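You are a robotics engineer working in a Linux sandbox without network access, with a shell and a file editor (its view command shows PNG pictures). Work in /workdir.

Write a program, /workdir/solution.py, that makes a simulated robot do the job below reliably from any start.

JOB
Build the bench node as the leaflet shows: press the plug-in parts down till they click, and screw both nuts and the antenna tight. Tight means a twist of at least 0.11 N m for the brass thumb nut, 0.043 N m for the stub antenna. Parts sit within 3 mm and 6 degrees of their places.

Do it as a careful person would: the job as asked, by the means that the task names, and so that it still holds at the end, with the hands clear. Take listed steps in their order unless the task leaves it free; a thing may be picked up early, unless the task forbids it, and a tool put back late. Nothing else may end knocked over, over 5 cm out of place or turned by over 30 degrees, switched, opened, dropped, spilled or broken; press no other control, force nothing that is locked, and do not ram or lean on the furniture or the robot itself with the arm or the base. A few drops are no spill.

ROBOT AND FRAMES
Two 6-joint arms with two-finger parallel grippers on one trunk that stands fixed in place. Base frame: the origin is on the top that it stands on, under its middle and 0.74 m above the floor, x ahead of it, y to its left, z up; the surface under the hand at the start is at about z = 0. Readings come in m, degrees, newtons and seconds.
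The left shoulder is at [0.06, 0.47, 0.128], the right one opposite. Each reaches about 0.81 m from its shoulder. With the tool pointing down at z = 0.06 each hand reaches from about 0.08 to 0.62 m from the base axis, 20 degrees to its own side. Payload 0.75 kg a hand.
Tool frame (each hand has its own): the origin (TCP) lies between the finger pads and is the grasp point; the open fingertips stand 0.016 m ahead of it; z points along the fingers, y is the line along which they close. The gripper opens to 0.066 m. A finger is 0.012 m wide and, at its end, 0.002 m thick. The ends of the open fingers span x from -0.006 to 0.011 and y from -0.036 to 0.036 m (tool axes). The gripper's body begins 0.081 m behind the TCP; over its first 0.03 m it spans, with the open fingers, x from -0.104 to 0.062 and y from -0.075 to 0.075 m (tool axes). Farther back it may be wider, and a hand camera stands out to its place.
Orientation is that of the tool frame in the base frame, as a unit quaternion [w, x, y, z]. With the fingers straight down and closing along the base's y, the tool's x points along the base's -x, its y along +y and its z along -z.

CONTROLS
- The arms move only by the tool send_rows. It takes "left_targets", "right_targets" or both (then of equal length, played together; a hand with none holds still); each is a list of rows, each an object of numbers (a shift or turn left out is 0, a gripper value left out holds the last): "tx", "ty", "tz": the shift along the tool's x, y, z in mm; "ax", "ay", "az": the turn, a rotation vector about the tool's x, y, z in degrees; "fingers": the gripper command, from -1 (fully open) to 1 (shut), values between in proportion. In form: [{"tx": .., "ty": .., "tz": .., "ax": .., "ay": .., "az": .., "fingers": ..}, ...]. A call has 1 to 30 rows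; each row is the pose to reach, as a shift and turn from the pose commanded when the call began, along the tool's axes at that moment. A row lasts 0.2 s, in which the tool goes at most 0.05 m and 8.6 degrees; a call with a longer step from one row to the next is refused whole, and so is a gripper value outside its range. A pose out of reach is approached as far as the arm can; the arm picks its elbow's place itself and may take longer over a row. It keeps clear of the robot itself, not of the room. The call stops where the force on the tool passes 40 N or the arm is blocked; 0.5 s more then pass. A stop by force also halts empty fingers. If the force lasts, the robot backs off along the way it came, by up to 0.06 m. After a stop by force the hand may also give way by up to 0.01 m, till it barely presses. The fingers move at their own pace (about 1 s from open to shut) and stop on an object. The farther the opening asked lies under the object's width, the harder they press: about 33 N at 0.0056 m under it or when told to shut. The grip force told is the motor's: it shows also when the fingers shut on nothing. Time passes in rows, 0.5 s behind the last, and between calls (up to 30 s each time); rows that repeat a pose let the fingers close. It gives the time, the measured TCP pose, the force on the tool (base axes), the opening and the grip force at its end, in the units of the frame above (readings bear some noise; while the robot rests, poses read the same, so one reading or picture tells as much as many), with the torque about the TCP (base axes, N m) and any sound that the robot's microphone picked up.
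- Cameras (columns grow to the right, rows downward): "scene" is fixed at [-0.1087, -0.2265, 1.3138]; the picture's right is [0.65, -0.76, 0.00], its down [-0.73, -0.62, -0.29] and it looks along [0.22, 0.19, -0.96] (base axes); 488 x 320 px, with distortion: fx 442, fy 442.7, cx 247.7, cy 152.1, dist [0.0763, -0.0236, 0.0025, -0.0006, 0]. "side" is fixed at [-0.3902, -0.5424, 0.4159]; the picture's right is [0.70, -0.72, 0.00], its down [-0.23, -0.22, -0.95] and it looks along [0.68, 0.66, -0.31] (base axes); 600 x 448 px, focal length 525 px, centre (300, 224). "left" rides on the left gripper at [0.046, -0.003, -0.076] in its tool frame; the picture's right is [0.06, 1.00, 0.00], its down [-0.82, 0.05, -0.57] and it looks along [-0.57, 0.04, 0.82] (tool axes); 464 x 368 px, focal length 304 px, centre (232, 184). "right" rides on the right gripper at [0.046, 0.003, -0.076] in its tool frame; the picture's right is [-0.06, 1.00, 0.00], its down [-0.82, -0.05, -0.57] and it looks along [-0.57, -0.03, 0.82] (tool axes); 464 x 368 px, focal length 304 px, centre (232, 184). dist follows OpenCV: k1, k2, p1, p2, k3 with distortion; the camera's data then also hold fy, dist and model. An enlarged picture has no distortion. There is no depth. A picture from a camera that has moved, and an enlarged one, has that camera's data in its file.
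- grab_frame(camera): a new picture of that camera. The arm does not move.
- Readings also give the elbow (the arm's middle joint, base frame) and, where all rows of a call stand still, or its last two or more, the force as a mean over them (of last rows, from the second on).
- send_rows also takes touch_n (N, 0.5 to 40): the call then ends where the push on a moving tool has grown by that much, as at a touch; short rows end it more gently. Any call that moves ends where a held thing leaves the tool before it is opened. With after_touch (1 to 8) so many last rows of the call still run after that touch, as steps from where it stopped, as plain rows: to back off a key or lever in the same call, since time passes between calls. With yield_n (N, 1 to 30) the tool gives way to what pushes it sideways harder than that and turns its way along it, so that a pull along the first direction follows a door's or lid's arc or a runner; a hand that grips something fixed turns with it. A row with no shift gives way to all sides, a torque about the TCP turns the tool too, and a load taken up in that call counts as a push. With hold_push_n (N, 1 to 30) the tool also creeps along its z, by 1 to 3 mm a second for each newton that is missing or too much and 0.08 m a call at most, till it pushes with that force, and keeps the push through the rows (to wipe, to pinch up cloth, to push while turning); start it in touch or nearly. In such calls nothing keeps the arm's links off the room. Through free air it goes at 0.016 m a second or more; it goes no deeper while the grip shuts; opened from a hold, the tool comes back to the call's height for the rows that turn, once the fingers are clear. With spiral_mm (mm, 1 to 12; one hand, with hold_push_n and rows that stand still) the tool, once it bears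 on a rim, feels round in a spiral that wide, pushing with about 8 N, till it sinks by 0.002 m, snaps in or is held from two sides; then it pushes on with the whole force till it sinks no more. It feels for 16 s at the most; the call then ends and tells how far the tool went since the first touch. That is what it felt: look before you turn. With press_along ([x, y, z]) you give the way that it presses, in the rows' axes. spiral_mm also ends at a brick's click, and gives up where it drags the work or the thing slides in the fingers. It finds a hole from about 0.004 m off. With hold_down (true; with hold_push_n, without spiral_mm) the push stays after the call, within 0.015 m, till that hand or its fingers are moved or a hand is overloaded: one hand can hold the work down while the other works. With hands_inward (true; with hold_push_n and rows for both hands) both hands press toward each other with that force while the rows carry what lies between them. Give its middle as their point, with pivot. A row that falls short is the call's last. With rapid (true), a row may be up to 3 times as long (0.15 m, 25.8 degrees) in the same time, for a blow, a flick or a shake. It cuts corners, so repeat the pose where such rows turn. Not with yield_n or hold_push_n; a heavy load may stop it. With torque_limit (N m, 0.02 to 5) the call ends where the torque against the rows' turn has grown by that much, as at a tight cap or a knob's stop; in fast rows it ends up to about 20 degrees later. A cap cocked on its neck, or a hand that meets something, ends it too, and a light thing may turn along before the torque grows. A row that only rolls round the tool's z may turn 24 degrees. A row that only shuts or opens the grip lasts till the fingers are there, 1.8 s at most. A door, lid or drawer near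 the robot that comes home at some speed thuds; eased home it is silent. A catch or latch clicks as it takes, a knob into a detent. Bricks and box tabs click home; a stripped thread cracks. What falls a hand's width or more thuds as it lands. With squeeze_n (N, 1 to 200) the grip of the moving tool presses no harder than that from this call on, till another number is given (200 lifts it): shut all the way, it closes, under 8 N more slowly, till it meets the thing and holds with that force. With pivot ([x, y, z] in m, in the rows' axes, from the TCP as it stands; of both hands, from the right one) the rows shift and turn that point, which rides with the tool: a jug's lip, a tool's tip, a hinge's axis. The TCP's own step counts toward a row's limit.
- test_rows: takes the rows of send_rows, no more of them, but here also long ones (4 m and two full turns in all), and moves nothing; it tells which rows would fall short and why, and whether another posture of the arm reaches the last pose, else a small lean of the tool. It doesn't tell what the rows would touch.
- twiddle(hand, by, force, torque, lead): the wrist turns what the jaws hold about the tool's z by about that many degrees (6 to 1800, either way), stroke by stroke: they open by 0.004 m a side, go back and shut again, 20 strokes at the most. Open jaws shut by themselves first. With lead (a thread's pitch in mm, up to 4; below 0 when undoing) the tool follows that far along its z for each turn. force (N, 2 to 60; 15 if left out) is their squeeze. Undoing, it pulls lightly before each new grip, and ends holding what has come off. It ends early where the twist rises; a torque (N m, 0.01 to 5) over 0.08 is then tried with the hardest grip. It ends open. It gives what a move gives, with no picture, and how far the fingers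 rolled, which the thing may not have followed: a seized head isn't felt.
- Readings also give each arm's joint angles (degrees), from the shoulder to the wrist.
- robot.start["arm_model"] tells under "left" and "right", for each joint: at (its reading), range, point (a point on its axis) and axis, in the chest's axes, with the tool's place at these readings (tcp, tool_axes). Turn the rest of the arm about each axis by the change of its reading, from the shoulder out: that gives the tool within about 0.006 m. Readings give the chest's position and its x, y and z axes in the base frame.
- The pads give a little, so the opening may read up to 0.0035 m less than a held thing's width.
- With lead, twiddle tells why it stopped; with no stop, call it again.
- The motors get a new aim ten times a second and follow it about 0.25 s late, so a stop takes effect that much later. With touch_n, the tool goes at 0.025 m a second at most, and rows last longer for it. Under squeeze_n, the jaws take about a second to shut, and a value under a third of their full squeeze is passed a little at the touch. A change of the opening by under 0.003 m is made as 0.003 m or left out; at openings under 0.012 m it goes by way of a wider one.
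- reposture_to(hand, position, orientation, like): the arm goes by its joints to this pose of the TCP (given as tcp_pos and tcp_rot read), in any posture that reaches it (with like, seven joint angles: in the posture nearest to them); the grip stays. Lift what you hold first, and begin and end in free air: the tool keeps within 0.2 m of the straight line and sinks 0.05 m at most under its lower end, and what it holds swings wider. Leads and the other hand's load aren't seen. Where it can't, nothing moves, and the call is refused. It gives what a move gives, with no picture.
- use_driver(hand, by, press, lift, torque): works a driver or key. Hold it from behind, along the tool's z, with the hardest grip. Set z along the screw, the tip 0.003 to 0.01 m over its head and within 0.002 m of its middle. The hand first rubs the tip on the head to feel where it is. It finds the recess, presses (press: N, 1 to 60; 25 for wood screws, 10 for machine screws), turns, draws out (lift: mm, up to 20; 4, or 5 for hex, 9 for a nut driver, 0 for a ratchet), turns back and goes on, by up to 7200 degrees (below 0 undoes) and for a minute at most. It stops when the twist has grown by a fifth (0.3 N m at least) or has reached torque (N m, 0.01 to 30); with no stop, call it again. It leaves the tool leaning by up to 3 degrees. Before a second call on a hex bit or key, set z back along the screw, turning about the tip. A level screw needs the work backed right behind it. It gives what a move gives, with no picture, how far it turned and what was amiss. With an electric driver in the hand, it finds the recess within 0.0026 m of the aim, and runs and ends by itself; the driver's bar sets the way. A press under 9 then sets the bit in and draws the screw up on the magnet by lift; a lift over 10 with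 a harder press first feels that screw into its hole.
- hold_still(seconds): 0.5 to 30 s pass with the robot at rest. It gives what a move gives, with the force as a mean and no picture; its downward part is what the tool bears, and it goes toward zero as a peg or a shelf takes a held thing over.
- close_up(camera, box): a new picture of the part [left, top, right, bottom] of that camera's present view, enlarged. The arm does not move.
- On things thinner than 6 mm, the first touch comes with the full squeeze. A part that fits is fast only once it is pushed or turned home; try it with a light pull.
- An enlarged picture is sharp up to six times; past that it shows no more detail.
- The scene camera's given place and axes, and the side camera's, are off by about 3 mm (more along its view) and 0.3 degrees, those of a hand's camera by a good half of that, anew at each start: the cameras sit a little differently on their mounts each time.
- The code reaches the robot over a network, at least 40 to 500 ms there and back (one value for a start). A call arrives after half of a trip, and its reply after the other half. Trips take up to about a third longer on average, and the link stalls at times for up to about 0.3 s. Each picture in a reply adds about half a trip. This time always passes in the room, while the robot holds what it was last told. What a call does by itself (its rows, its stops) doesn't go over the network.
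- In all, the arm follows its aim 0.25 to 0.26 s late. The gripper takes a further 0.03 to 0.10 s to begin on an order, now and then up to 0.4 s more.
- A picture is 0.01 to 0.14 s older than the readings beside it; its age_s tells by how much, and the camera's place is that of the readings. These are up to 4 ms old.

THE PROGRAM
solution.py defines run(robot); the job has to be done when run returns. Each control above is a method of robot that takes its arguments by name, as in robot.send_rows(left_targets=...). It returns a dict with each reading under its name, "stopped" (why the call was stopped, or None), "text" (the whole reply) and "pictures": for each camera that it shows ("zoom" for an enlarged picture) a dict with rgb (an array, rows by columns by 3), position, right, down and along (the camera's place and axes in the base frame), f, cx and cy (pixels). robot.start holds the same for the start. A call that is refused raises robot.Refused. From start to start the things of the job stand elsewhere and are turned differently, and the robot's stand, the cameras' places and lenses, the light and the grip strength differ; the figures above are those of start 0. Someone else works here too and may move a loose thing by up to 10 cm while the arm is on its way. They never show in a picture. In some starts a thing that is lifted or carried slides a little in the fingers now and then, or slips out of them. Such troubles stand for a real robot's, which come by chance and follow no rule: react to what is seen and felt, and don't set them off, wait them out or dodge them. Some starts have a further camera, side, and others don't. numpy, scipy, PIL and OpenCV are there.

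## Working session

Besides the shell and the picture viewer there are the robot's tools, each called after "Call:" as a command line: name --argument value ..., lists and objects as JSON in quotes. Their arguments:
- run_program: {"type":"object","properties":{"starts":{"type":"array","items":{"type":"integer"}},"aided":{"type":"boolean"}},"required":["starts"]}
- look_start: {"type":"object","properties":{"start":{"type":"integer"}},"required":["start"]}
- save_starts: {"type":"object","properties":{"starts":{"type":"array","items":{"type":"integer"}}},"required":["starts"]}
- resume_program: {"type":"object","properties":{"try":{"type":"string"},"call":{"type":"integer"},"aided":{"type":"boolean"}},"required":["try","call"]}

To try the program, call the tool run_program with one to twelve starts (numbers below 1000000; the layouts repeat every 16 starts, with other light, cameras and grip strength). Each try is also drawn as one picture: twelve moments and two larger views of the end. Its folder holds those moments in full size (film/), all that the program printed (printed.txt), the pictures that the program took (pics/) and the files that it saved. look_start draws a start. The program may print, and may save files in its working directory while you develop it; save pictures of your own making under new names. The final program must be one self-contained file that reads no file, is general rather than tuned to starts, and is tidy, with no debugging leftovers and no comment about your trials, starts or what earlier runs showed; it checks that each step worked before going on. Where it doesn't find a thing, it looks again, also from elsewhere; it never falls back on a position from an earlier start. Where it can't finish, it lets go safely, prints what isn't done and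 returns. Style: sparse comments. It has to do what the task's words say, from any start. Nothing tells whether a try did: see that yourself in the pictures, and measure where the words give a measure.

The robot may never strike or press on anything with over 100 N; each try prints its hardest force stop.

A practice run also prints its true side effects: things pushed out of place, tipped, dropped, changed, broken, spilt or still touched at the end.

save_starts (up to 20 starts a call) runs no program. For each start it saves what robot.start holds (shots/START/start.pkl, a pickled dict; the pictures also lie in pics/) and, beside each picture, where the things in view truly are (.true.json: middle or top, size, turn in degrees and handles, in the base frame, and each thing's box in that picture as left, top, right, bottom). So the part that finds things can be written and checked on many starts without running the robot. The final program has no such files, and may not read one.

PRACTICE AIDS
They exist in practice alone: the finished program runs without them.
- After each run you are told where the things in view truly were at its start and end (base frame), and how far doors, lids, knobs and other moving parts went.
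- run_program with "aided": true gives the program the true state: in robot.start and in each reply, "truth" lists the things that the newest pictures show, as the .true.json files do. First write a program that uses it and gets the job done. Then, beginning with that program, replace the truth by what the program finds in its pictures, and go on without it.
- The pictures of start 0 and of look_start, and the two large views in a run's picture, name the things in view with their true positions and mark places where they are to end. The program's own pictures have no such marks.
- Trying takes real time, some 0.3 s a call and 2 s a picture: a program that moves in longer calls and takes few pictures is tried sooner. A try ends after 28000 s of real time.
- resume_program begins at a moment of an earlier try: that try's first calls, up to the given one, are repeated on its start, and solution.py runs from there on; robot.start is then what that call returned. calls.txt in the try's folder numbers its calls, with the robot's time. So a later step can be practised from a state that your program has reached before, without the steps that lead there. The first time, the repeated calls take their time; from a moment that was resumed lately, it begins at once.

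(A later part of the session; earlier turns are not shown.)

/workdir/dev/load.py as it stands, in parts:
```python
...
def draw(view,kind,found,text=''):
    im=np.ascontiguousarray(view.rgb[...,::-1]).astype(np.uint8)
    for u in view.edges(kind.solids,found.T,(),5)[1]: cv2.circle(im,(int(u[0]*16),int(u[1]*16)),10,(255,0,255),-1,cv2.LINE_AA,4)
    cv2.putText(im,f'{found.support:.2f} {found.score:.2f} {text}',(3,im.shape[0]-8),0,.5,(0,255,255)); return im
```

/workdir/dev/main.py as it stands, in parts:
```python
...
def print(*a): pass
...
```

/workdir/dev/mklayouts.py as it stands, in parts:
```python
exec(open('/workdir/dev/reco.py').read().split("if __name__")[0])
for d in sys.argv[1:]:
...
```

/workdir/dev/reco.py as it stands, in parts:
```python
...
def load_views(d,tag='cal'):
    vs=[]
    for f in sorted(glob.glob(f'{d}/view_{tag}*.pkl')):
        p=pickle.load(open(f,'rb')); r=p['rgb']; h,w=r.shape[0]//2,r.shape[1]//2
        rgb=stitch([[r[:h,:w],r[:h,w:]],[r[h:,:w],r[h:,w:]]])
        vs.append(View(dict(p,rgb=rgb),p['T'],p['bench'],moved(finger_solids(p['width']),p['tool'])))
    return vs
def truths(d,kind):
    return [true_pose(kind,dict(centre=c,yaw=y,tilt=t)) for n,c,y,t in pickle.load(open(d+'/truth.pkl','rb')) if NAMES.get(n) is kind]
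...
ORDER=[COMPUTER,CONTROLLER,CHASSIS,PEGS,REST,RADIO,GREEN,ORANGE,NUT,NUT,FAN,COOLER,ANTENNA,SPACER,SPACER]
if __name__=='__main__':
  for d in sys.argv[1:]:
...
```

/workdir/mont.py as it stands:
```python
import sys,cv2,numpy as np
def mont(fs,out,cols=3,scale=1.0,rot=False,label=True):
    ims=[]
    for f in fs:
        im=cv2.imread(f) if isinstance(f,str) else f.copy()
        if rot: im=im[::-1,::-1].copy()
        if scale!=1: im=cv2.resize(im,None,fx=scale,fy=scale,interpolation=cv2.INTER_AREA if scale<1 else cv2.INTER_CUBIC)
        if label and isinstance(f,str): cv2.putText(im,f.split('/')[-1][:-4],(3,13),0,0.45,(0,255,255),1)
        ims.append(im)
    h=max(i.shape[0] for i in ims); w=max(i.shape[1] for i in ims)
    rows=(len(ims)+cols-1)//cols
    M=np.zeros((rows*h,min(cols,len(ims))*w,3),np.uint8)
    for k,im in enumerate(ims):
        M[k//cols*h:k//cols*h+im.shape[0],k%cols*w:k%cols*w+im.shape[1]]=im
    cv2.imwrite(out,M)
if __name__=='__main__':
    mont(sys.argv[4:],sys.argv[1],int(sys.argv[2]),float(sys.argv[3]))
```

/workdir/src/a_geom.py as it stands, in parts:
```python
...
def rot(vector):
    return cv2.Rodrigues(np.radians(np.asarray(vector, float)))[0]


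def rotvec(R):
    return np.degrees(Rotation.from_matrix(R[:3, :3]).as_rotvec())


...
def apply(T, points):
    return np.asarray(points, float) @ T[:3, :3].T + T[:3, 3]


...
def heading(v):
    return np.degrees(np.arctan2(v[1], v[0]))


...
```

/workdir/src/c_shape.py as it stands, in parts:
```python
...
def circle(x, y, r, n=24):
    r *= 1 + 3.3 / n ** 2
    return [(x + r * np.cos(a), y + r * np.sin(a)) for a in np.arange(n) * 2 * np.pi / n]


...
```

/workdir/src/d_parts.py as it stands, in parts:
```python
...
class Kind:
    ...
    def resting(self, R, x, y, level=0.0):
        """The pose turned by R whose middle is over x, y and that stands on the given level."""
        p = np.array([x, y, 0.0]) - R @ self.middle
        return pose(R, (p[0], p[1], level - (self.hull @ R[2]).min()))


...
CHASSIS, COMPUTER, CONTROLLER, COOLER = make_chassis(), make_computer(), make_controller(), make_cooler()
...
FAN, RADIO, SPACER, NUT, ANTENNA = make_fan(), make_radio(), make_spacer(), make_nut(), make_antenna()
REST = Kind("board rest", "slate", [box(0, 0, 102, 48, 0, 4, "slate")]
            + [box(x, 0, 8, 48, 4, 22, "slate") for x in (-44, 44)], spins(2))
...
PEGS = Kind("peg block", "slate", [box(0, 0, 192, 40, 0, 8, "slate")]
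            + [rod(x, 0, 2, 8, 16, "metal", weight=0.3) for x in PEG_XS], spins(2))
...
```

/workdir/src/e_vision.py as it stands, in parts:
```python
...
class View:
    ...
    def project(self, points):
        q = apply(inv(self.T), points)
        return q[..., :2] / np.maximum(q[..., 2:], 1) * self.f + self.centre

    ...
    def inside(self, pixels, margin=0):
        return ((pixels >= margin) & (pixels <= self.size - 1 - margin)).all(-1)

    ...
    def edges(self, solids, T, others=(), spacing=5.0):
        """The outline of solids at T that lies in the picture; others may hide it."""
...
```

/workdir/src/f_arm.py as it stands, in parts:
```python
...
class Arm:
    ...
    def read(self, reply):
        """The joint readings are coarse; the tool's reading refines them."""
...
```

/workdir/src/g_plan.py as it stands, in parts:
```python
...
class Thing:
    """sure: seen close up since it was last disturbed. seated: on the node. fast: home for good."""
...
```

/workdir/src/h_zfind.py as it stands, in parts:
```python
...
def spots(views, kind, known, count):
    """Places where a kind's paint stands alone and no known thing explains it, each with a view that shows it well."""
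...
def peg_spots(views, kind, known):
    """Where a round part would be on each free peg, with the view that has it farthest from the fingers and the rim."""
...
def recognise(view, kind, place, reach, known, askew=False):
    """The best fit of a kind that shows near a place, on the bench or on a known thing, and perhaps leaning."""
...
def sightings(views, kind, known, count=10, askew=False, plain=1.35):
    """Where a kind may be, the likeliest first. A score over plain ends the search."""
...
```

```bash
cd /workdir && awk '/===== spacer/{p++} p>=2' runs/026_start26/log.txt | head -70 | cut -c1-200
```

```text
[196 377s c58] ===== spacer
[199 384s c58] #49 inspect spacer sup 0.51 len 74 d [ 3.17  1.57 15.69] [ 15.94 -13.36  93.68]
[201 388s c59] #50 inspect spacer sup 0.58 len 62 d [-1.61 -0.65 11.05] [ 1.99  0.15 89.22]
[201 388s c59] TROUBLE CRASH Traceback (most recent call last):
  File "solution.py", line 2079, in persist
    if action():
       ~~~~~~^^
  File "solution.py", line 2097, in <lambda>
    return self.persist(lambda: self.advance(step, thing, shunned) or thing.fast, 24)
                                ~~~~~~~~~~~~^^^^^^^^^^^^^^^^^^^^^^
  File "solution.py", line 2065, in advance
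    self.find(thing)
    ~~~~~~~~~^^^^^^^
  File "solution.py", line 1646, in find
    for found in sightings(views, kind, known, askew=thing is not self.chassis, plain=2.5 - enough)[:3]:
                 ~~~~~~~~~^^^^^^^^^^^^^^^^^^^^^^^^^^^^^^^^^^^^^^^^^^^^^^^^^^^^^^^^^^^^^^^^^^^^^^^^^
  File "solution.py", line 1464, in sightings
    for view, place, reach, leaning in leads[:2] + [(*spot, 6, False) for spot in peg_spots(views, kind, known)] + leads[2:]:
                                                                                  ~~~~~~~~~^^^^^^^^^^^^^^^^^^^^
  File "solution.py", line 1418, in peg_spots
    choices = [(max(range(len(views)), key=lambda n: room(n, at)), at) for at in places]
                ~~~^^^^^^^^^^^^^^^^^^^^^^^^^^^^^^^^^^^^^^^^^^^^^^
ValueError: max() iterable argument is empty

[205 398s c60] #51 inspect spacer sup 0.67 len 75 d [11.27 -1.68  6.36] [-5.91  3.47 86.72]
[207 402s c60] #52 inspect spacer sup 0.59 len 75 d [ 3.35 -6.76 16.49] [  7.93   4.15 -90.45]
[207 402s c61] TROUBLE CRASH Traceback (most recent call last):
  File "solution.py", line 2079, in persist
    if action():
       ~~~~~~^^
  File "solution.py", line 2097, in <lambda>
    return self.persist(lambda: self.advance(step, thing, shunned) or thing.fast, 24)
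                                ~~~~~~~~~~~~^^^^^^^^^^^^^^^^^^^^^^
  File "solution.py", line 2065, in advance
    self.find(thing)
    ~~~~~~~~~^^^^^^^
  File "solution.py", line 1646, in find
    for found in sightings(views, kind, known, askew=thing is not self.chassis, plain=2.5 - enough)[:3]:
                 ~~~~~~~~~^^^^^^^^^^^^^^^^^^^^^^^^^^^^^^^^^^^^^^^^^^^^^^^^^^^^^^^^^^^^^^^^^^^^^^^^^
  File "solution.py", line 1464, in sightings
    for view, place, reach, leaning in leads[:2] + [(*spot, 6, False) for spot in peg_spots(views, kind, known)] + leads[2:]:
                                                                                  ~~~~~~~~~^^^^^^^^^^^^^^^^^^^^
  File "solution.py", line 1418, in peg_spots
    choices = [(max(range(len(views)), key=lambda n: room(n, at)), at) for at in places]
                ~~~^^^^^^^^^^^^^^^^^^^^^^^^^^^^^^^^^^^^^^^^^^^^^^
ValueError: max() iterable argument is empty

[209 408s c61] #53 inspect spacer sup 0.59 len 75 d [-1.16 -2.35 -2.81] [ -1.71  -2.86 -89.94]
[211 412s c62] #54 inspect spacer sup 0.50 len 77 d [ 7.67 -0.01 13.19] [-14.05  13.12  78.99]
[211 412s c62] TROUBLE CRASH Traceback (most recent call last):
  File "solution.py", line 2079, in persist
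    if action():
       ~~~~~~^^
  File "solution.py", line 2097, in <lambda>
    return self.persist(lambda: self.advance(step, thing, shunned) or thing.fast, 24)
                                ~~~~~~~~~~~~^^^^^^^^^^^^^^^^^^^^^^
  File "solution.py", line 2065, in advance
    self.find(thing)
    ~~~~~~~~~^^^^^^^
  File "solution.py", line 1646, in find
    for found in sightings(views, kind, known, askew=thing is not self.chassis, plain=2.5 - enough)[:3]:
                 ~~~~~~~~~^^^^^^^^^^^^^^^^^^^^^^^^^^^^^^^^^^^^^^^^^^^^^^^^^^^^^^^^^^^^^^^^^^^^^^^^^
  File "solution.py", line 1464, in sightings
    for view, place, reach, leaning in leads[:2] + [(*spot, 6, False) for spot in peg_spots(views, kind, known)] + leads[2:]:
                                                                                  ~~~~~~~~~^^^^^^^^^^^^^^^^^^^^
  File "solution.py", line 1418, in peg_spots
    choices = [(max(range(len(views)), key=lambda n: room(n, at)), at) for at in places]
                ~~~^^^^^^^^^^^^^^^^^^^^^^^^^^^^^^^^^^^^^^^^^^^^^^
ValueError: max() iterable argument is empty
```

```bash
cd /workdir && grep -E "^\[" runs/026_start26/log.txt | grep -v CRASH | awk '/found|sweep/&&NR<70{print} /===== spacer/{p++} p>=2' | head -75 | cut -c1-170; python3 mont.py /tmp/m.png 3 1.2 runs/026_start26/dbg/0{49,50,51,52,53,54}_*
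```

```text
[4 13s c4] sweep right 141.61 342.87
[43 117s c7] sweep left 181.00 597.00
[48 121s c7] sweep left 107.00 416.00
[55 132s c8] sweep right 141.00 309.00
[60 135s c8] sweep right 62.00 168.00
[66 143s c8] sweep left 65.00 106.00
[71 147s c8] sweep left 16.00 41.00
[77 156s c8] sweep right 20.00 25.00
[82 162s c8] sweep right 4.00 5.00
[86 162s c19] found controller board 1.27 [450.51  18.27  10.48]
[86 162s c20] found chassis 1.50 [ 392.57 -318.59   20.25]
[86 162s c22] found peg block 0.94 [330.33 -99.58   2.12]
[86 162s c23] found board rest 1.24 [333.57  79.47  11.68]
[86 162s c27] found radio 1.41 [ 279.66 -379.57    9.81]
[86 162s c28] found four-pole plug 1.45 [147.72 -77.35   7.68]
[86 162s c28] found three-pole plug 1.44 [ 451.76 -180.11    5.68]
[86 162s c29] found nut 1.62 [ 203.77 -154.07    7.41]
[86 162s c30] found nut 1.51 [295.73 230.85   6.47]
[86 162s c37] found fan 1.33 [  71.52 -300.12    9.6 ]
[86 162s c38] found cooler 1.36 [ 259.75 -108.13    7.75]
[86 162s c41] found antenna 1.30 [ 331.22 -176.89   27.6 ]
[86 162s c45] found spacer 1.25 [ 178.64 -285.25   10.22]
[86 162s c48] found spacer 0.79 [270.4  523.13   6.01]
[196 377s c58] ===== spacer
[199 384s c58] #49 inspect spacer sup 0.51 len 74 d [ 3.17  1.57 15.69] [ 15.94 -13.36  93.68]
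[201 388s c59] #50 inspect spacer sup 0.58 len 62 d [-1.61 -0.65 11.05] [ 1.99  0.15 89.22]
[205 398s c60] #51 inspect spacer sup 0.67 len 75 d [11.27 -1.68  6.36] [-5.91  3.47 86.72]
[207 402s c60] #52 inspect spacer sup 0.59 len 75 d [ 3.35 -6.76 16.49] [  7.93   4.15 -90.45]
[209 408s c61] #53 inspect spacer sup 0.59 len 75 d [-1.16 -2.35 -2.81] [ -1.71  -2.86 -89.94]
[211 412s c62] #54 inspect spacer sup 0.50 len 77 d [ 7.67 -0.01 13.19] [-14.05  13.12  78.99]
[213 416s c63] #55 inspect spacer sup 0.62 len 75 d [ 1.62  0.17 16.1 ] [10.26 -5.86 88.05]
[215 420s c63] #56 inspect spacer sup 0.37 len 73 d [ 6.39 -5.71 12.32] [-24.5   15.41  83.88]
[217 425s c64] #57 inspect spacer sup 0.79 len 75 d [ 2.   -8.36 32.49] [10.23  1.09 90.7 ]
[217 425s c67] plan spacer left final False cost 1.61 2.99 lean 52.01 w 12
[220 436s c67] #58 check spacer sup 0.38 len 71 d [  4.92 -20.55  -1.06] [ 0.15  0.03 -0.98]
[220 436s c67] #59 check spacer sup 0.44 len 61 d [ 0.2  -2.69 -1.98] [-0.69  0.75  2.85]
[220 436s c67] TROUBLE the spacer is not where it was
[224 446s c67] #60 inspect spacer sup 0.61 len 74 d [ -1.25   7.37 -15.51] [-0.07 -7.13 -3.44]
[227 455s c68] #61 inspect spacer sup 0.66 len 75 d [  6.56   7.5  -24.02] [-9.68 -4.41 -2.12]
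[229 459s c69] #62 inspect spacer sup 0.64 len 75 d [ 1.18  6.82 -9.46] [15.15 -9.35 -5.6 ]
[231 462s c70] #63 inspect spacer sup 0.59 len 75 d [ -1.21   3.05 -36.89] [-14.21  -9.3   -0.29]
[233 467s c70] #64 inspect spacer sup 0.50 len 75 d [  3.85  11.17 -20.35] [11.21 -2.38  4.66]
[235 471s c71] #65 inspect spacer sup 0.61 len 73 d [ 1.61  7.04 -7.05] [  5.85 -15.19  -6.09]
[237 475s c72] #66 inspect spacer sup 0.58 len 70 d [  6.21   5.3  -30.87] [-11.51 -22.97  -2.83]
[239 479s c72] #67 inspect spacer sup 0.71 len 75 d [ 0.4  -3.28  5.11] [7.92 2.06 0.26]
[239 479s c75] plan spacer left final False cost 0.79 3.13 lean 33.29 w 12
[242 490s c75] #68 check spacer sup 0.55 len 82 d [ 6.5  10.13 -1.12] [-0.23  0.   -7.37]
[242 490s c75] #69 check spacer sup 0.73 len 75 d [-0.29  0.89 -0.44] [-12.58  -0.58   5.68]
[244 493s c75] #70 check spacer sup 0.52 len 80 d [-1.42  1.91 -4.34] [-0.26  0.05 -0.19]
[244 493s c75] #71 check spacer sup 0.68 len 74 d [-0.19 -0.43 -0.45] [-6.62 -0.64  3.43]
[245 494s c75]   reply send_rows stopped in row 4 (left hand): the force on the tool passed its limit at 60 N (the readings are from after the stop); the commanded pose i
[245 494s c75] TROUBLE stopped in row 4 (left hand): the force on the tool passed its limit at 60 N (the readings are from after the stop); the commanded pose is now the 
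[249 502s c76] #72 inspect spacer sup 0.49 len 80 d [ -6.35  -2.73 -14.15] [-0.89 -5.77  0.73]
[251 507s c76] #73 inspect spacer sup 0.63 len 74 d [  1.46  -0.41 -22.78] [ 6.78 -0.12 -1.96]
[253 511s c77] #74 inspect spacer sup 0.59 len 75 d [-4.12 -1.75 -8.82] [18.98 -5.28 -6.02]
[255 514s c78] #75 inspect spacer sup 0.62 len 62 d [-3.3  -0.9  -4.43] [-7.53 -7.93  0.24]
[257 518s c78] #76 inspect spacer sup 0.57 len 62 d [-6.29 -2.94 -5.41] [ 23.2  -12.17  -1.19]
[259 523s c79] #77 inspect spacer sup 0.48 len 75 d [-13.42  -1.11 -32.24] [ 8.85 -4.7  -2.73]
[261 528s c80] #78 inspect spacer sup 0.52 len 75 d [ -0.39  -5.54 -33.51] [-4.29 -8.12 -1.79]
[263 532s c80] #79 inspect spacer sup 0.58 len 63 d [ -4.07  -1.36 -10.3 ] [24.2  -2.49 -3.36]
[265 536s c81] #80 inspect spacer sup 0.66 len 75 d [-3.56 -0.76 -5.27] [ -5.05 -10.14  -0.09]
[267 540s c82] #81 inspect spacer sup 0.56 len 74 d [  0.34   1.45 -21.46] [14.89 -7.49  0.6 ]
[269 544s c82] #82 inspect spacer sup 0.59 len 70 d [-4.1  -1.43 -9.15] [20.99 -5.2  -6.58]
[271 548s c83] #83 inspect spacer sup 0.62 len 75 d [ -0.59  -7.22 -34.18] [-7.01 -7.95 -3.1 ]
[273 553s c84] #84 inspect spacer sup 0.76 len 75 d [ -5.75 -10.6    4.93] [16.34 -6.51 -1.59]
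[273 553s c86] plan spacer left final False cost 1.30 4.24 lean 40.37 w 12
[275 558s c86] #85 check spacer sup 0.68 len 75 d [ 1.31 -3.5   5.63] [-0.46 -0.08 -1.1 ]
[275 558s c86] #86 check spacer sup 0.73 len 70 d [ 0.19 -1.28  3.04] [ 3.06  0.15 -1.49]
[277 560s c86] #87 check spacer sup 0.70 len 70 d [0.08 1.03 1.05] [-0.13 -0.01 -1.37]
[278 562s c86]    poise 0 [ 0.27 -1.29] 4.58 1.21
[279 564s c86]    poise 1 [ 0.71 -0.17] 3.07 0.26
[280 567s c86] pick miss [ 0.59 -0.13  0.37] force [-0.3  0.6  1.9]
[281 568s c86] gripped spacer 0.00 12 25.50 force [-0.35  0.27  1.52] moved [ 0.74 -0.2   0.43]
[281 568s c86] TROUBLE the fingers missed the spacer
[285 577s c87] #88 inspect spacer sup 0.52 len 75 d [ -2.72  11.56 -31.97] [-8.71  2.84  3.44]
```

View /tmp/m.png

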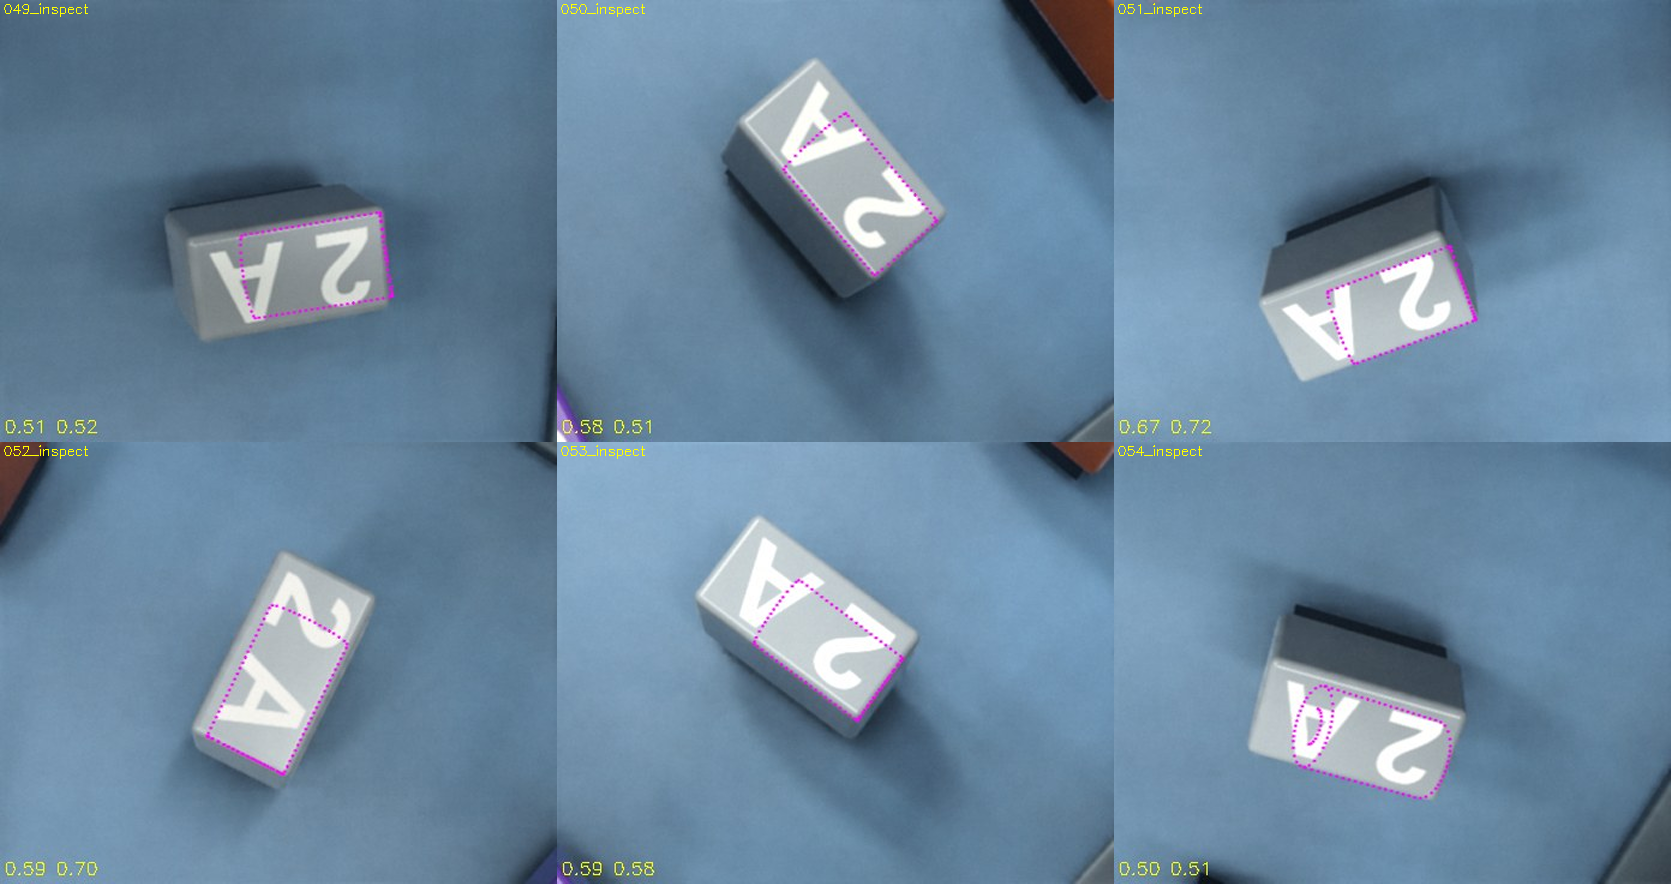

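```bash
cd /workdir && cat > /tmp/t.py <<'EOF'
import sys
exec(open('/workdir/dev/reco.py').read().split("if __name__")[0])
d='runs/019_start10'
vs=load_views(d); known=[]
for kind in ORDER[:-1]:
    fs=sightings(vs,kind,known); known.append(Thing(kind,fs[0].T))
    if kind is COMPUTER: known.append(Thing(REST,REST.resting(rot(Z*heading(fs[0].T[:3,0])),*apply(fs[0].T,(-5,0,0))[:2])))
    if kind is PEGS: print('pegs',known[-1].middle,rotvec(fs[0].T),fs[0].support,[t[:3,3] for t in truths(d,PEGS)])
ts=truths(d,SPACER); print([apply(t,SPACER.middle) for t in ts])
print([p.round() for v,p in spots(vs,SPACER,known,10)])
print([p.round() for v,p in peg_spots(vs,SPACER,known)])
ims=[]
t=min(ts,key=lambda t:-t[2,3]); at=apply(t,SPACER.middle)
for v in vs:
    u=v.project(at)
    if v.inside(u,30):
        f=recognise(v,SPACER,at,12,known); print(f.score,f.support,apply(f.T,SPACER.middle))
        im=draw(v,SPACER,f); 
        for p in v.edges(PEGS.solids,known[4].T,(),5)[1]: cv2.circle(im,(int(p[0]),int(p[1])),1,(0,255,255),-1)
        im=cv2.copyMakeBorder(im,150,150,150,150,0); x,y=u.astype(int); ims.append(cv2.resize(im[y:y+300,x:x+300],None,fx=2,fy=2))
cv2.imwrite('/tmp/m.png',np.hstack(ims))
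EOF
python3 /tmp/t.py
```

```text
pegs [ 331.62 -100.11    5.38] [  0.35   0.37 -89.43] 0.8543270871433261 [array([331. , -99. ,   0.5])]
[array([343. , -90. ,  18.5]), array([ 181. , -285. ,   10.5])]
[array([439.,  40.,  10.]), array([457.,  56.,  10.]), array([438.,  -3.,  10.]), array([439., -10.,  10.]), array([435.,  35.,  10.]), array([459.,  47.,  10.]), array([ 200., -152.,   10.]), array([277., 534.,  10.]), array([ -47., -292.,   10.]), array([278., 516.,  10.])]
[array([331., -22.,  16.]), array([331., -61.,  16.]), array([ 332., -100.,   15.]), array([ 332., -139.,   15.])]
0.5280651331807316 0.8891068883570921 [ 346.6  -101.36   12.04]
1.3544960107514827 0.8868433667362067 [343.26 -91.15  16.27]
-0.9210340371976182 0.0 [ 335.17 -105.03   16.02]
1.5552015006218067 0.9652844991141394 [342.88 -90.51  16.09]
1.510138612944724 0.943434918010856 [342.77 -90.56  16.35]
1.0388862413473072 0.7643325862878105 [344.12 -92.95  16.02]
```

View /tmp/m.png

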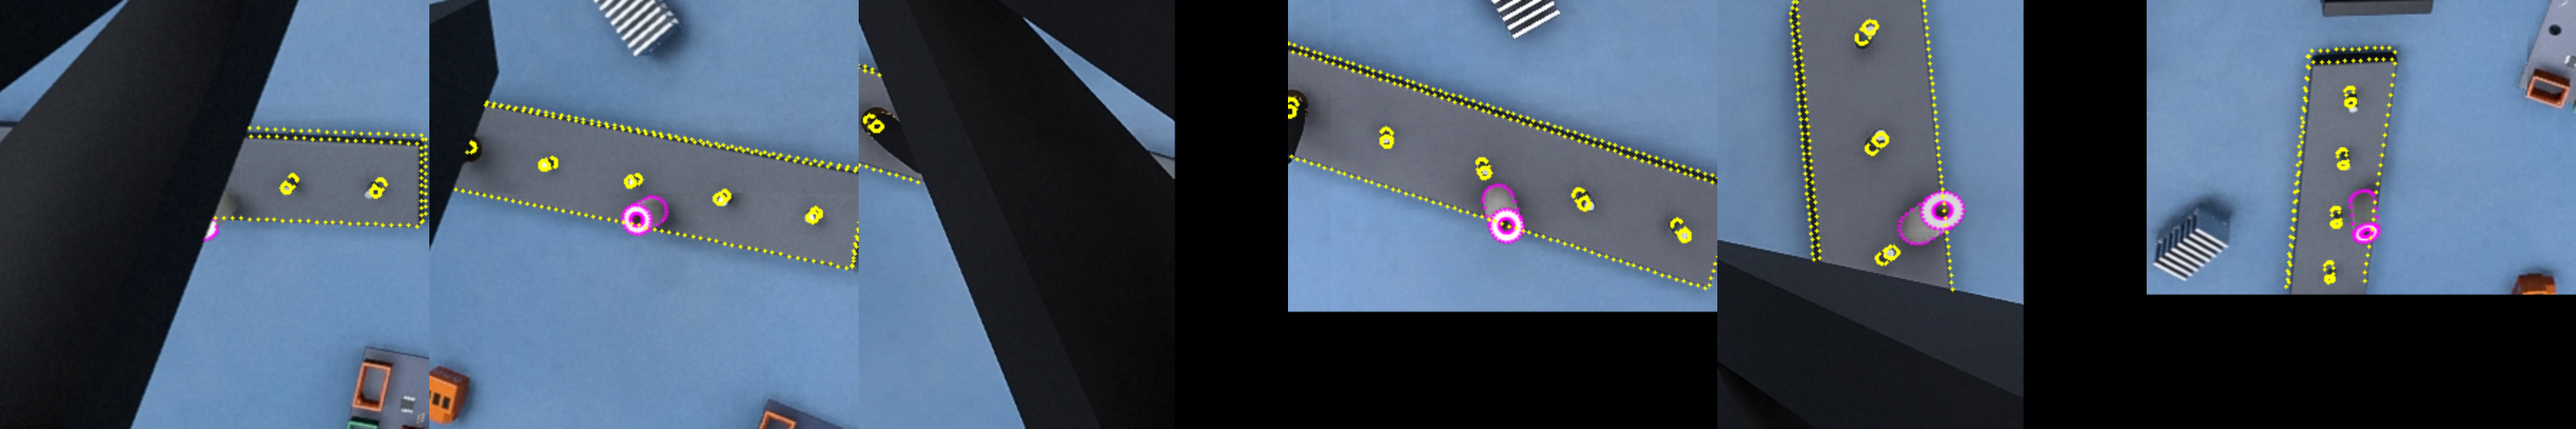

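```bash
cd /workdir && echo 21; grep -B14 -A22 TROUBLE runs/026_start21/log.txt | cut -c1-170; echo 27; grep -B12 -A12 TROUBLE runs/026_start27/log.txt | cut -c1-170
```

```text
21
[550 1070s c74]    poise 0 [0.18 0.11] 4.31 0.68
[551 1072s c74] pick miss [0.45 0.97 1.08] force [-0.7  0.1  1.6]
[552 1073s c74] gripped three-pole plug 10.90 12 30.00 force [-0.02 -0.16  1.78] moved [0.61 1.23 1.27]
[554 1076s c74] #126 hold three-pole plug sup 0.83 len 83 d [-0.32 -0.05  1.08] [-0.42  1.07 -0.38]
[556 1079s c74] #127 hold three-pole plug sup 0.80 len 84 d [0.05 0.07 0.  ] [-0.09  0.72  0.02]
[557 1079s c75] #128 check node sup 0.81 len 1311 d [0.21 0.04 0.63] [-0.12 -0.2   0.24]
[560 1084s c75] #129 hold three-pole plug sup 0.71 len 83 d [-0.09 -0.06  0.19] [-0.18  0.11 -0.19]
[561 1084s c76] #130 check node sup 0.68 len 1142 d [ 0.26  0.19 -0.22] [ 0.49 -0.35  0.13]
[561 1084s c76]    poise 0 [0.78 1.65] 7.64 1.35
[562 1087s c76]    poise 1 [ 0.81 -0.01] 0.61 0.24
[563 1089s c76]    poise 2 [-0.07 -0.  ] 2.41 0.25
[563 1089s c76] hover [0. 0.] [-0.48  0.22  2.41] [ 0.3  -0.26 -0.19] [-0.3  0.7 -2.5]
[564 1091s c76] dip [-0.75  0.95 -0.6 ] [-1.8 -2.5  1.7]
[565 1093s c76]   reply send_rows stopped in row 4 (right hand): the force on the tool passed its limit at 40 N (the readings are from after the stop); the commanded pose
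[565 1093s c76] TROUBLE stopped in row 4 (right hand): the force on the tool passed its limit at 40 N (the readings are from after the stop); the commanded pose is now th
[568 1096s c76] #131 hold three-pole plug sup 0.76 len 84 d [ 0.41  0.08 -0.54] [0.02 0.51 0.05]
[570 1099s c76] #132 hold three-pole plug sup 0.84 len 83 d [-0.38 -0.08  0.35] [ 0.1  -1.14  0.05]
[572 1104s c76] put [ 0.23  0.32 -4.85] [ 0.7 -0.1  0.9]
[573 1106s c76] put [ 1.27  1.7  -0.87] [-0.9 -2.1  1. ]
[574 1107s c76] put [1.36 2.   0.84] [-1.6  0.6  0.6]
[575 1109s c76] put [1.66 2.42 0.99] [0.8 1.5 5.8]
[579 1114s c76] #133 check three-pole plug sup 0.93 len 83 d [-0.39 -0.36 -0.42] [-0.01  0.08 -0.82]
[581 1116s c77] #134 inspect three-pole plug sup 0.89 len 96 d [-0.02  0.2   0.33] [-0.27 -0.16 -0.02]
[581 1116s c77] plan three-pole plug right final True cost 0.00 0.00 lean 0.37 w 16.60
[583 1121s c77] #135 check three-pole plug sup 0.85 len 110 d [ 0.53 -0.57  0.54] [0.89 0.32 0.14]
[585 1124s c77] #136 check three-pole plug sup 0.92 len 122 d [ 0.27  0.16 -0.3 ] [-0.7  -0.39  0.21]
[586 1126s c77]    poise 0 [0.27 2.09] 4.44 0.61
[587 1128s c77]    poise 1 [0.01 1.2 ] 2.33 0.43
[588 1129s c77]    poise 2 [-0.29  0.05] 1.72 0.30
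[589 1131s c77] pick miss [-0.01 -0.5   0.55] force [-1.7 -3.1  0.7]
[590 1132s c77] gripped three-pole plug 15.90 16.60 30.60 force [-2.15 -3.35  0.5 ] moved [-0.   -0.69  0.65]
[592 1135s c77] #137 hold three-pole plug sup 0.89 len 125 d [-0.3  -0.    1.04] [ 0.23 -0.13  0.3 ]
[594 1138s c77] #138 hold three-pole plug sup 0.91 len 125 d [-0.02 -0.    0.2 ] [0.23 0.63 0.01]
[595 1138s c78] #139 check node sup 0.80 len 1137 d [-0.35 -0.53 -0.03] [-0.58 -0.   -0.1 ]
[598 1142s c78] #140 hold three-pole plug sup 0.88 len 125 d [ 0.1  -0.02 -0.21] [-0.07  0.02  0.08]
[599 1142s c78] #141 check node sup 0.78 len 909 d [0.38 0.43 0.16] [ 0.38 -0.14  0.05]
[599 1142s c78]    poise 0 [0.11 1.32] 8.66 1.45
27
[112 237s c39] put [-0.63  0.27  0.36] [1.7 1.6 6.5]
[116 244s c39] #20 check chassis sup 0.84 len 493 d [ 0.6  -0.19 -0.07] [0.   0.25 0.05]
[118 248s c40] #21 inspect computer board sup 0.77 len 1168 d [ 0.15 -0.24 -1.81] [ 1.   -0.56  0.3 ]
[118 248s c40] plan computer board left final True cost 0.09 0.21 lean 1.15 w 58
[121 257s c41] #22 check node sup 0.82 len 471 d [-0.4  -0.25 -0.04] [ 0.15 -0.23  0.05]
[123 260s c41] #23 check node sup 0.82 len 490 d [-0.18 -0.13  0.42] [-0.01 -0.05  0.02]
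[125 264s c42] #24 check computer board sup 0.83 len 908 d [-0.06  0.33  1.24] [-0.63  0.37 -0.22]
[127 267s c42] #25 check computer board sup 0.83 len 802 d [-0.1  -0.02 -0.05] [-0.11  0.27 -0.08]
[128 269s c42]    poise 0 [0.64 0.24] 1.40 0.24
[132 277s c42] pick miss [ 1.28 -2.91  7.52] force [  4.2 -11.   -0.3]
[133 278s c42] gripped computer board 54.60 58 33.10 force [ 1.37 -4.01 -0.26] moved [ 1.67 -3.17  7.13]
[135 281s c42] #26 hold computer board sup 0.79 len 757 d [ 0.22  0.06 -0.11] [ 0.61 -0.06 -0.5 ]
[135 281s c42] TROUBLE the computer board sits badly in the fingers
[137 282s c42] #27 hold computer board sup 0.80 len 758 d [ 0.   -0.01 -0.  ] [ 0.05 -0.04  0.01]
[139 283s c42] #28 hold computer board sup 0.79 len 758 d [ 0.03  0.01 -0.02] [ 0.04 -0.01  0.03]
[141 288s c42] put [ 1.1  -1.02  0.07] [-0.4  2.8  5.4]
[142 289s c42] put [ 1.15 -1.08  0.12] [-2.4  4.5  4.3]
[146 295s c43] #29 check computer board sup 0.83 len 887 d [ 0.46 -0.37 -0.03] [-0.05 -0.08 -0.14]
[148 297s c44] #30 inspect computer board sup 0.79 len 1098 d [ 0.05 -0.23  0.61] [-0.2  -0.21  0.06]
[148 297s c44] plan computer board left final True cost 0.10 0.20 lean 0.21 w 58
[151 308s c44] #31 check node sup 0.86 len 552 d [ 0.33 -0.02 -0.55] [-0.22  0.15 -0.  ]
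[153 310s c45] #32 check node sup 0.86 len 573 d [-0.07 -0.26  0.18] [-0.02 -0.06 -0.01]
[155 315s c45] #33 check computer board sup 0.79 len 914 d [-0.06  0.33 -0.12] [ 0.1   0.32 -0.09]
[157 318s c45] #34 check computer board sup 0.83 len 952 d [ 0.19  0.05 -0.01] [ 0.05 -0.01  0.07]
[158 320s c45]    poise 0 [ 0.97 -1.07] 5.40 0.85
```

```bash
cd /workdir && echo 28; awk '/===== four/{p=1} /===== radio/{p=0} p' runs/026_start28/log.txt | grep -E "plan|hover|dipped|push|TROUBLE|inspect|lowered|snap" | cut -c1-150; echo 16;  grep -B8 -A25 "TROUBLE stopped" runs/026_start16/log.txt | cut -c1-150
```

```text
28
[646 1254s c90] #142 inspect four-pole plug sup 0.79 len 124 d [1.69 1.6  2.44] [160.1   81.54  -0.37]
[648 1258s c91] #143 inspect four-pole plug sup 0.84 len 203 d [-0.1   0.95  0.99] [ 0.15 -0.1   0.26]
[648 1258s c91] plan four-pole plug right final False cost 0.04 6.22 lean 0.12 w 21.60
[668 1294s c93] plan four-pole plug right final False cost 1.09 3.04 lean 37.92 w 21.60
[689 1337s c93] plan four-pole plug right final True cost 0.05 0.00 lean 0.58 w 12
[716 1383s c95] hover [0. 0.] [ 0.39 -1.1   1.66] [-0.11 -0.28 -0.22] [-2.4 -6.9  1.6]
[721 1389s c96] dipped [ 0.15 -1.21  0.22] [-1.2 -6.5  6. ]
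[726 1399s c96] hover [0.   0.25] [1.14 0.52 4.92] [ 0.5  -0.26 -0.31] [ 0.5  2.3 -0.5]
[731 1405s c97] dipped [0.17 1.17 1.29] [ 0.4  0.3 10.7]
[742 1426s c97] hover [0. 0.] [ 0.24 -0.76  2.15] [-0.08 -0.22  0.22] [-2.1 -9.6 -0.2]
[747 1432s c97] dipped [-0.09 -1.84  1.64] [-1.3 -4.7  6.4]
[750 1439s c97] hover [0. 0.] [0.82 0.39 4.89] [ 0.56 -0.08  0.18] [ 0.8  3.4 -1.7]
[755 1445s c98] dipped [1.11 0.77 1.43] [-2.5 -6.5  6.5]
[760 1455s c98] hover [-0.25  0.  ] [ 0.51 -0.15  3.03] [ 0.22 -0.21 -0.08] [1.  0.3 1.2]
[765 1461s c99] dipped [-0.21 -1.55  1.02] [-0.5 -7.1  2.3]
[776 1481s c99] hover [0. 0.] [1.76 2.13 3.96] [ 0.47 -0.17  0.51] [-1.9 -6.6 -0.4]
[781 1488s c100] dipped [2.3  2.44 2.22] [-2.8 -6.7  5.2]
[787 1500s c100] hover [0. 0.] [0.71 0.48 3.14] [ 0.22 -0.29  0.18] [-2.3 -7.4 -0.2]
[792 1506s c101] dipped [-0.1  -1.46  0.66] [ 0.4 -1.2  9.1]
[795 1512s c101] hover [-0.25  0.  ] [ 0.85 -0.1   4.75] [ 0.61 -0.26  0.08] [ 0.8  1.1 -1.6]
[800 1519s c101] dipped [-0.12 -1.55  0.99] [-2.5 -8.6  5.3]
[801 1522s c101] TROUBLE the four-pole plug found no way into its seat
[815 1544s c103] #180 inspect four-pole plug sup 0.85 len 144 d [ 0.43 -0.24  1.35] [ 1.03 -0.53  0.02]
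[815 1544s c103] plan four-pole plug right final True cost 0.13 0.00 lean 0.63 w 12
[836 1582s c105] hover [0. 0.] [0.63 0.07 3.92] [ 0.47 -0.02 -0.38] [2.8 8.5 0.4]
[841 1588s c106] dipped [-0.29 -1.2   0.61] [-2.8 -7.   5.5]
[849 1603s c106] hover [0.   0.25] [1.28 0.28 4.41] [ 0.66  0.03 -0.5 ] [ 1.6  5.6 -0.4]
[854 1609s c107] dipped [ 0.27  1.24 -0.12] [-2.6 -4.9  7.8]
[855 1612s c107] lowered [0.52 1.22 6.8 ] [ -4.6 -10.8   6.8]
[856 1614s c107] push 8 [0.32 1.25 5.3 ] [ 1.82  5.63 10.74]
[857 1616s c107] push 14 [0.23 1.2  4.89] [ 1.6   3.95 11.6 ]
[859 1620s c107] push 20 [0.15 1.17 3.96] [ 1.26  3.23 14.51]
[860 1622s c107]   reply send_rows heard: snap
[860 1622s c107] push 26 [0.15 1.04 0.62] [ 3.81 11.77 23.25]
16
[95 209s c43] #18 check node sup 0.86 len 574 d [-0.15 -0.07  0.29] [-0.01 -0.   -0.  ]
[97 214s c44] #19 check computer board sup 0.79 len 954 d [0.09 0.38 0.2 ] [ 0.05 -0.39  0.18]
[99 216s c44] #20 check computer board sup 0.81 len 941 d [ 0.02  0.1  -0.09] [ 0.05  0.11 -0.09]
[100 218s c44]    poise 0 [ 0.06 -1.06] 3.47 0.39
[101 220s c44]    poise 1 [0.07 0.1 ] 2.98 0.31
[102 222s c44] pick miss [ 0.05  1.27 -0.34] force [-2.9  5.4  0.3]
[103 223s c44] gripped computer board 56.90 58 29.10 force [-2.06  4.55  0.44] moved [ 0.37  0.6  -0.23]
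[104 226s c44]   reply send_rows stopped in row 9 (left hand): the held thing left the tool; the commanded pose is now the measured one
[104 226s c44] TROUBLE stopped in row 9 (left hand): the held thing left the tool; the commanded pose is now the measured one
[109 235s c45] #21 inspect computer board sup 0.78 len 1049 d [ 0.97 -1.14 20.22] [ -0.68   1.04 -83.2 ]
[109 235s c46] plan computer board left final True cost 0.17 0.22 lean 1.13 w 58
[111 241s c46] #22 check node sup 0.85 len 469 d [ 0.13 -0.57 -0.14] [-0.4   0.09  0.09]
[113 244s c46] #23 check node sup 0.85 len 490 d [ 0.04  0.15 -0.01] [ 0.01 -0.06 -0.1 ]
[116 253s c47] #24 check computer board sup 0.81 len 899 d [ 0.02 -0.    1.62] [-0.04 -0.98  0.38]
[118 255s c47] #25 check computer board sup 0.78 len 859 d [ 0.1   0.05 -0.02] [-0.1   0.08 -0.07]
[119 258s c47]    poise 0 [0.27 0.03] 3.65 0.56
[123 265s c47] pick miss [ 0.62 -2.    0.83] force [-1.4  0.7 -2.4]
[124 266s c47] gripped computer board 56.90 58 29.70 force [ 0.9  -2.01 -0.48] moved [ 0.38 -1.8   0.39]
[126 269s c47] #26 hold computer board sup 0.80 len 787 d [0.16 0.04 0.2 ] [-0.07  0.12 -0.18]
[129 278s c47] #27 hold computer board sup 0.79 len 787 d [ 0.07  0.04 -0.06] [ 0.01 -0.06  0.  ]
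[131 280s c47] #28 hold computer board sup 0.79 len 787 d [-0.01 -0.    0.01] [-0.    0.03  0.  ]
[131 280s c47]    poise 0 [ 1.82 -1.3 ] 6.36 1.30
[132 282s c47]    poise 1 [ 0.37 -0.59] 3.84 0.33
[133 284s c47]    poise 2 [-0.37  0.05] 3.62 0.22
[133 284s c47] hover [0. 0.] [ 0.41 -1.29  3.62] [-0.69 -0.2   0.02] [-2.5  3.  -1.1]
[134 286s c47] dip [ 0.82 -1.46 -0.38] [-2.7  4.3  1.3]
[135 288s c47] dip [ 0.51 -0.98 -1.25] [-5.7  6.3  5.2]
[136 290s c47] dip [ 0.58 -0.52 -3.88] [-0.5  2.2 -1. ]
[137 290s c47] #29 hold computer board sup 0.78 len 787 d [-0.02 -0.01 -0.03] [ 0.   -0.02  0.01]
[137 290s c47] dipped [ 0.56 -0.51 -3.85] [-0.5  2.2 -1. ]
[138 292s c47] down 18.54 [-0.25  0.43 18.39] [-0.1 -0.2  1.8]
[139 293s c47] down 10.52 [-0.16 -0.1   9.59] [ 0.4 -0.9  2.2]
[140 295s c47] down 2.50 [-0.18 -0.45  2.69] [ 0.  -1.4  1.7]
[141 297s c47] lowered [ 0.04 -0.12  1.64] [-1.3  2.3 15.8]
```

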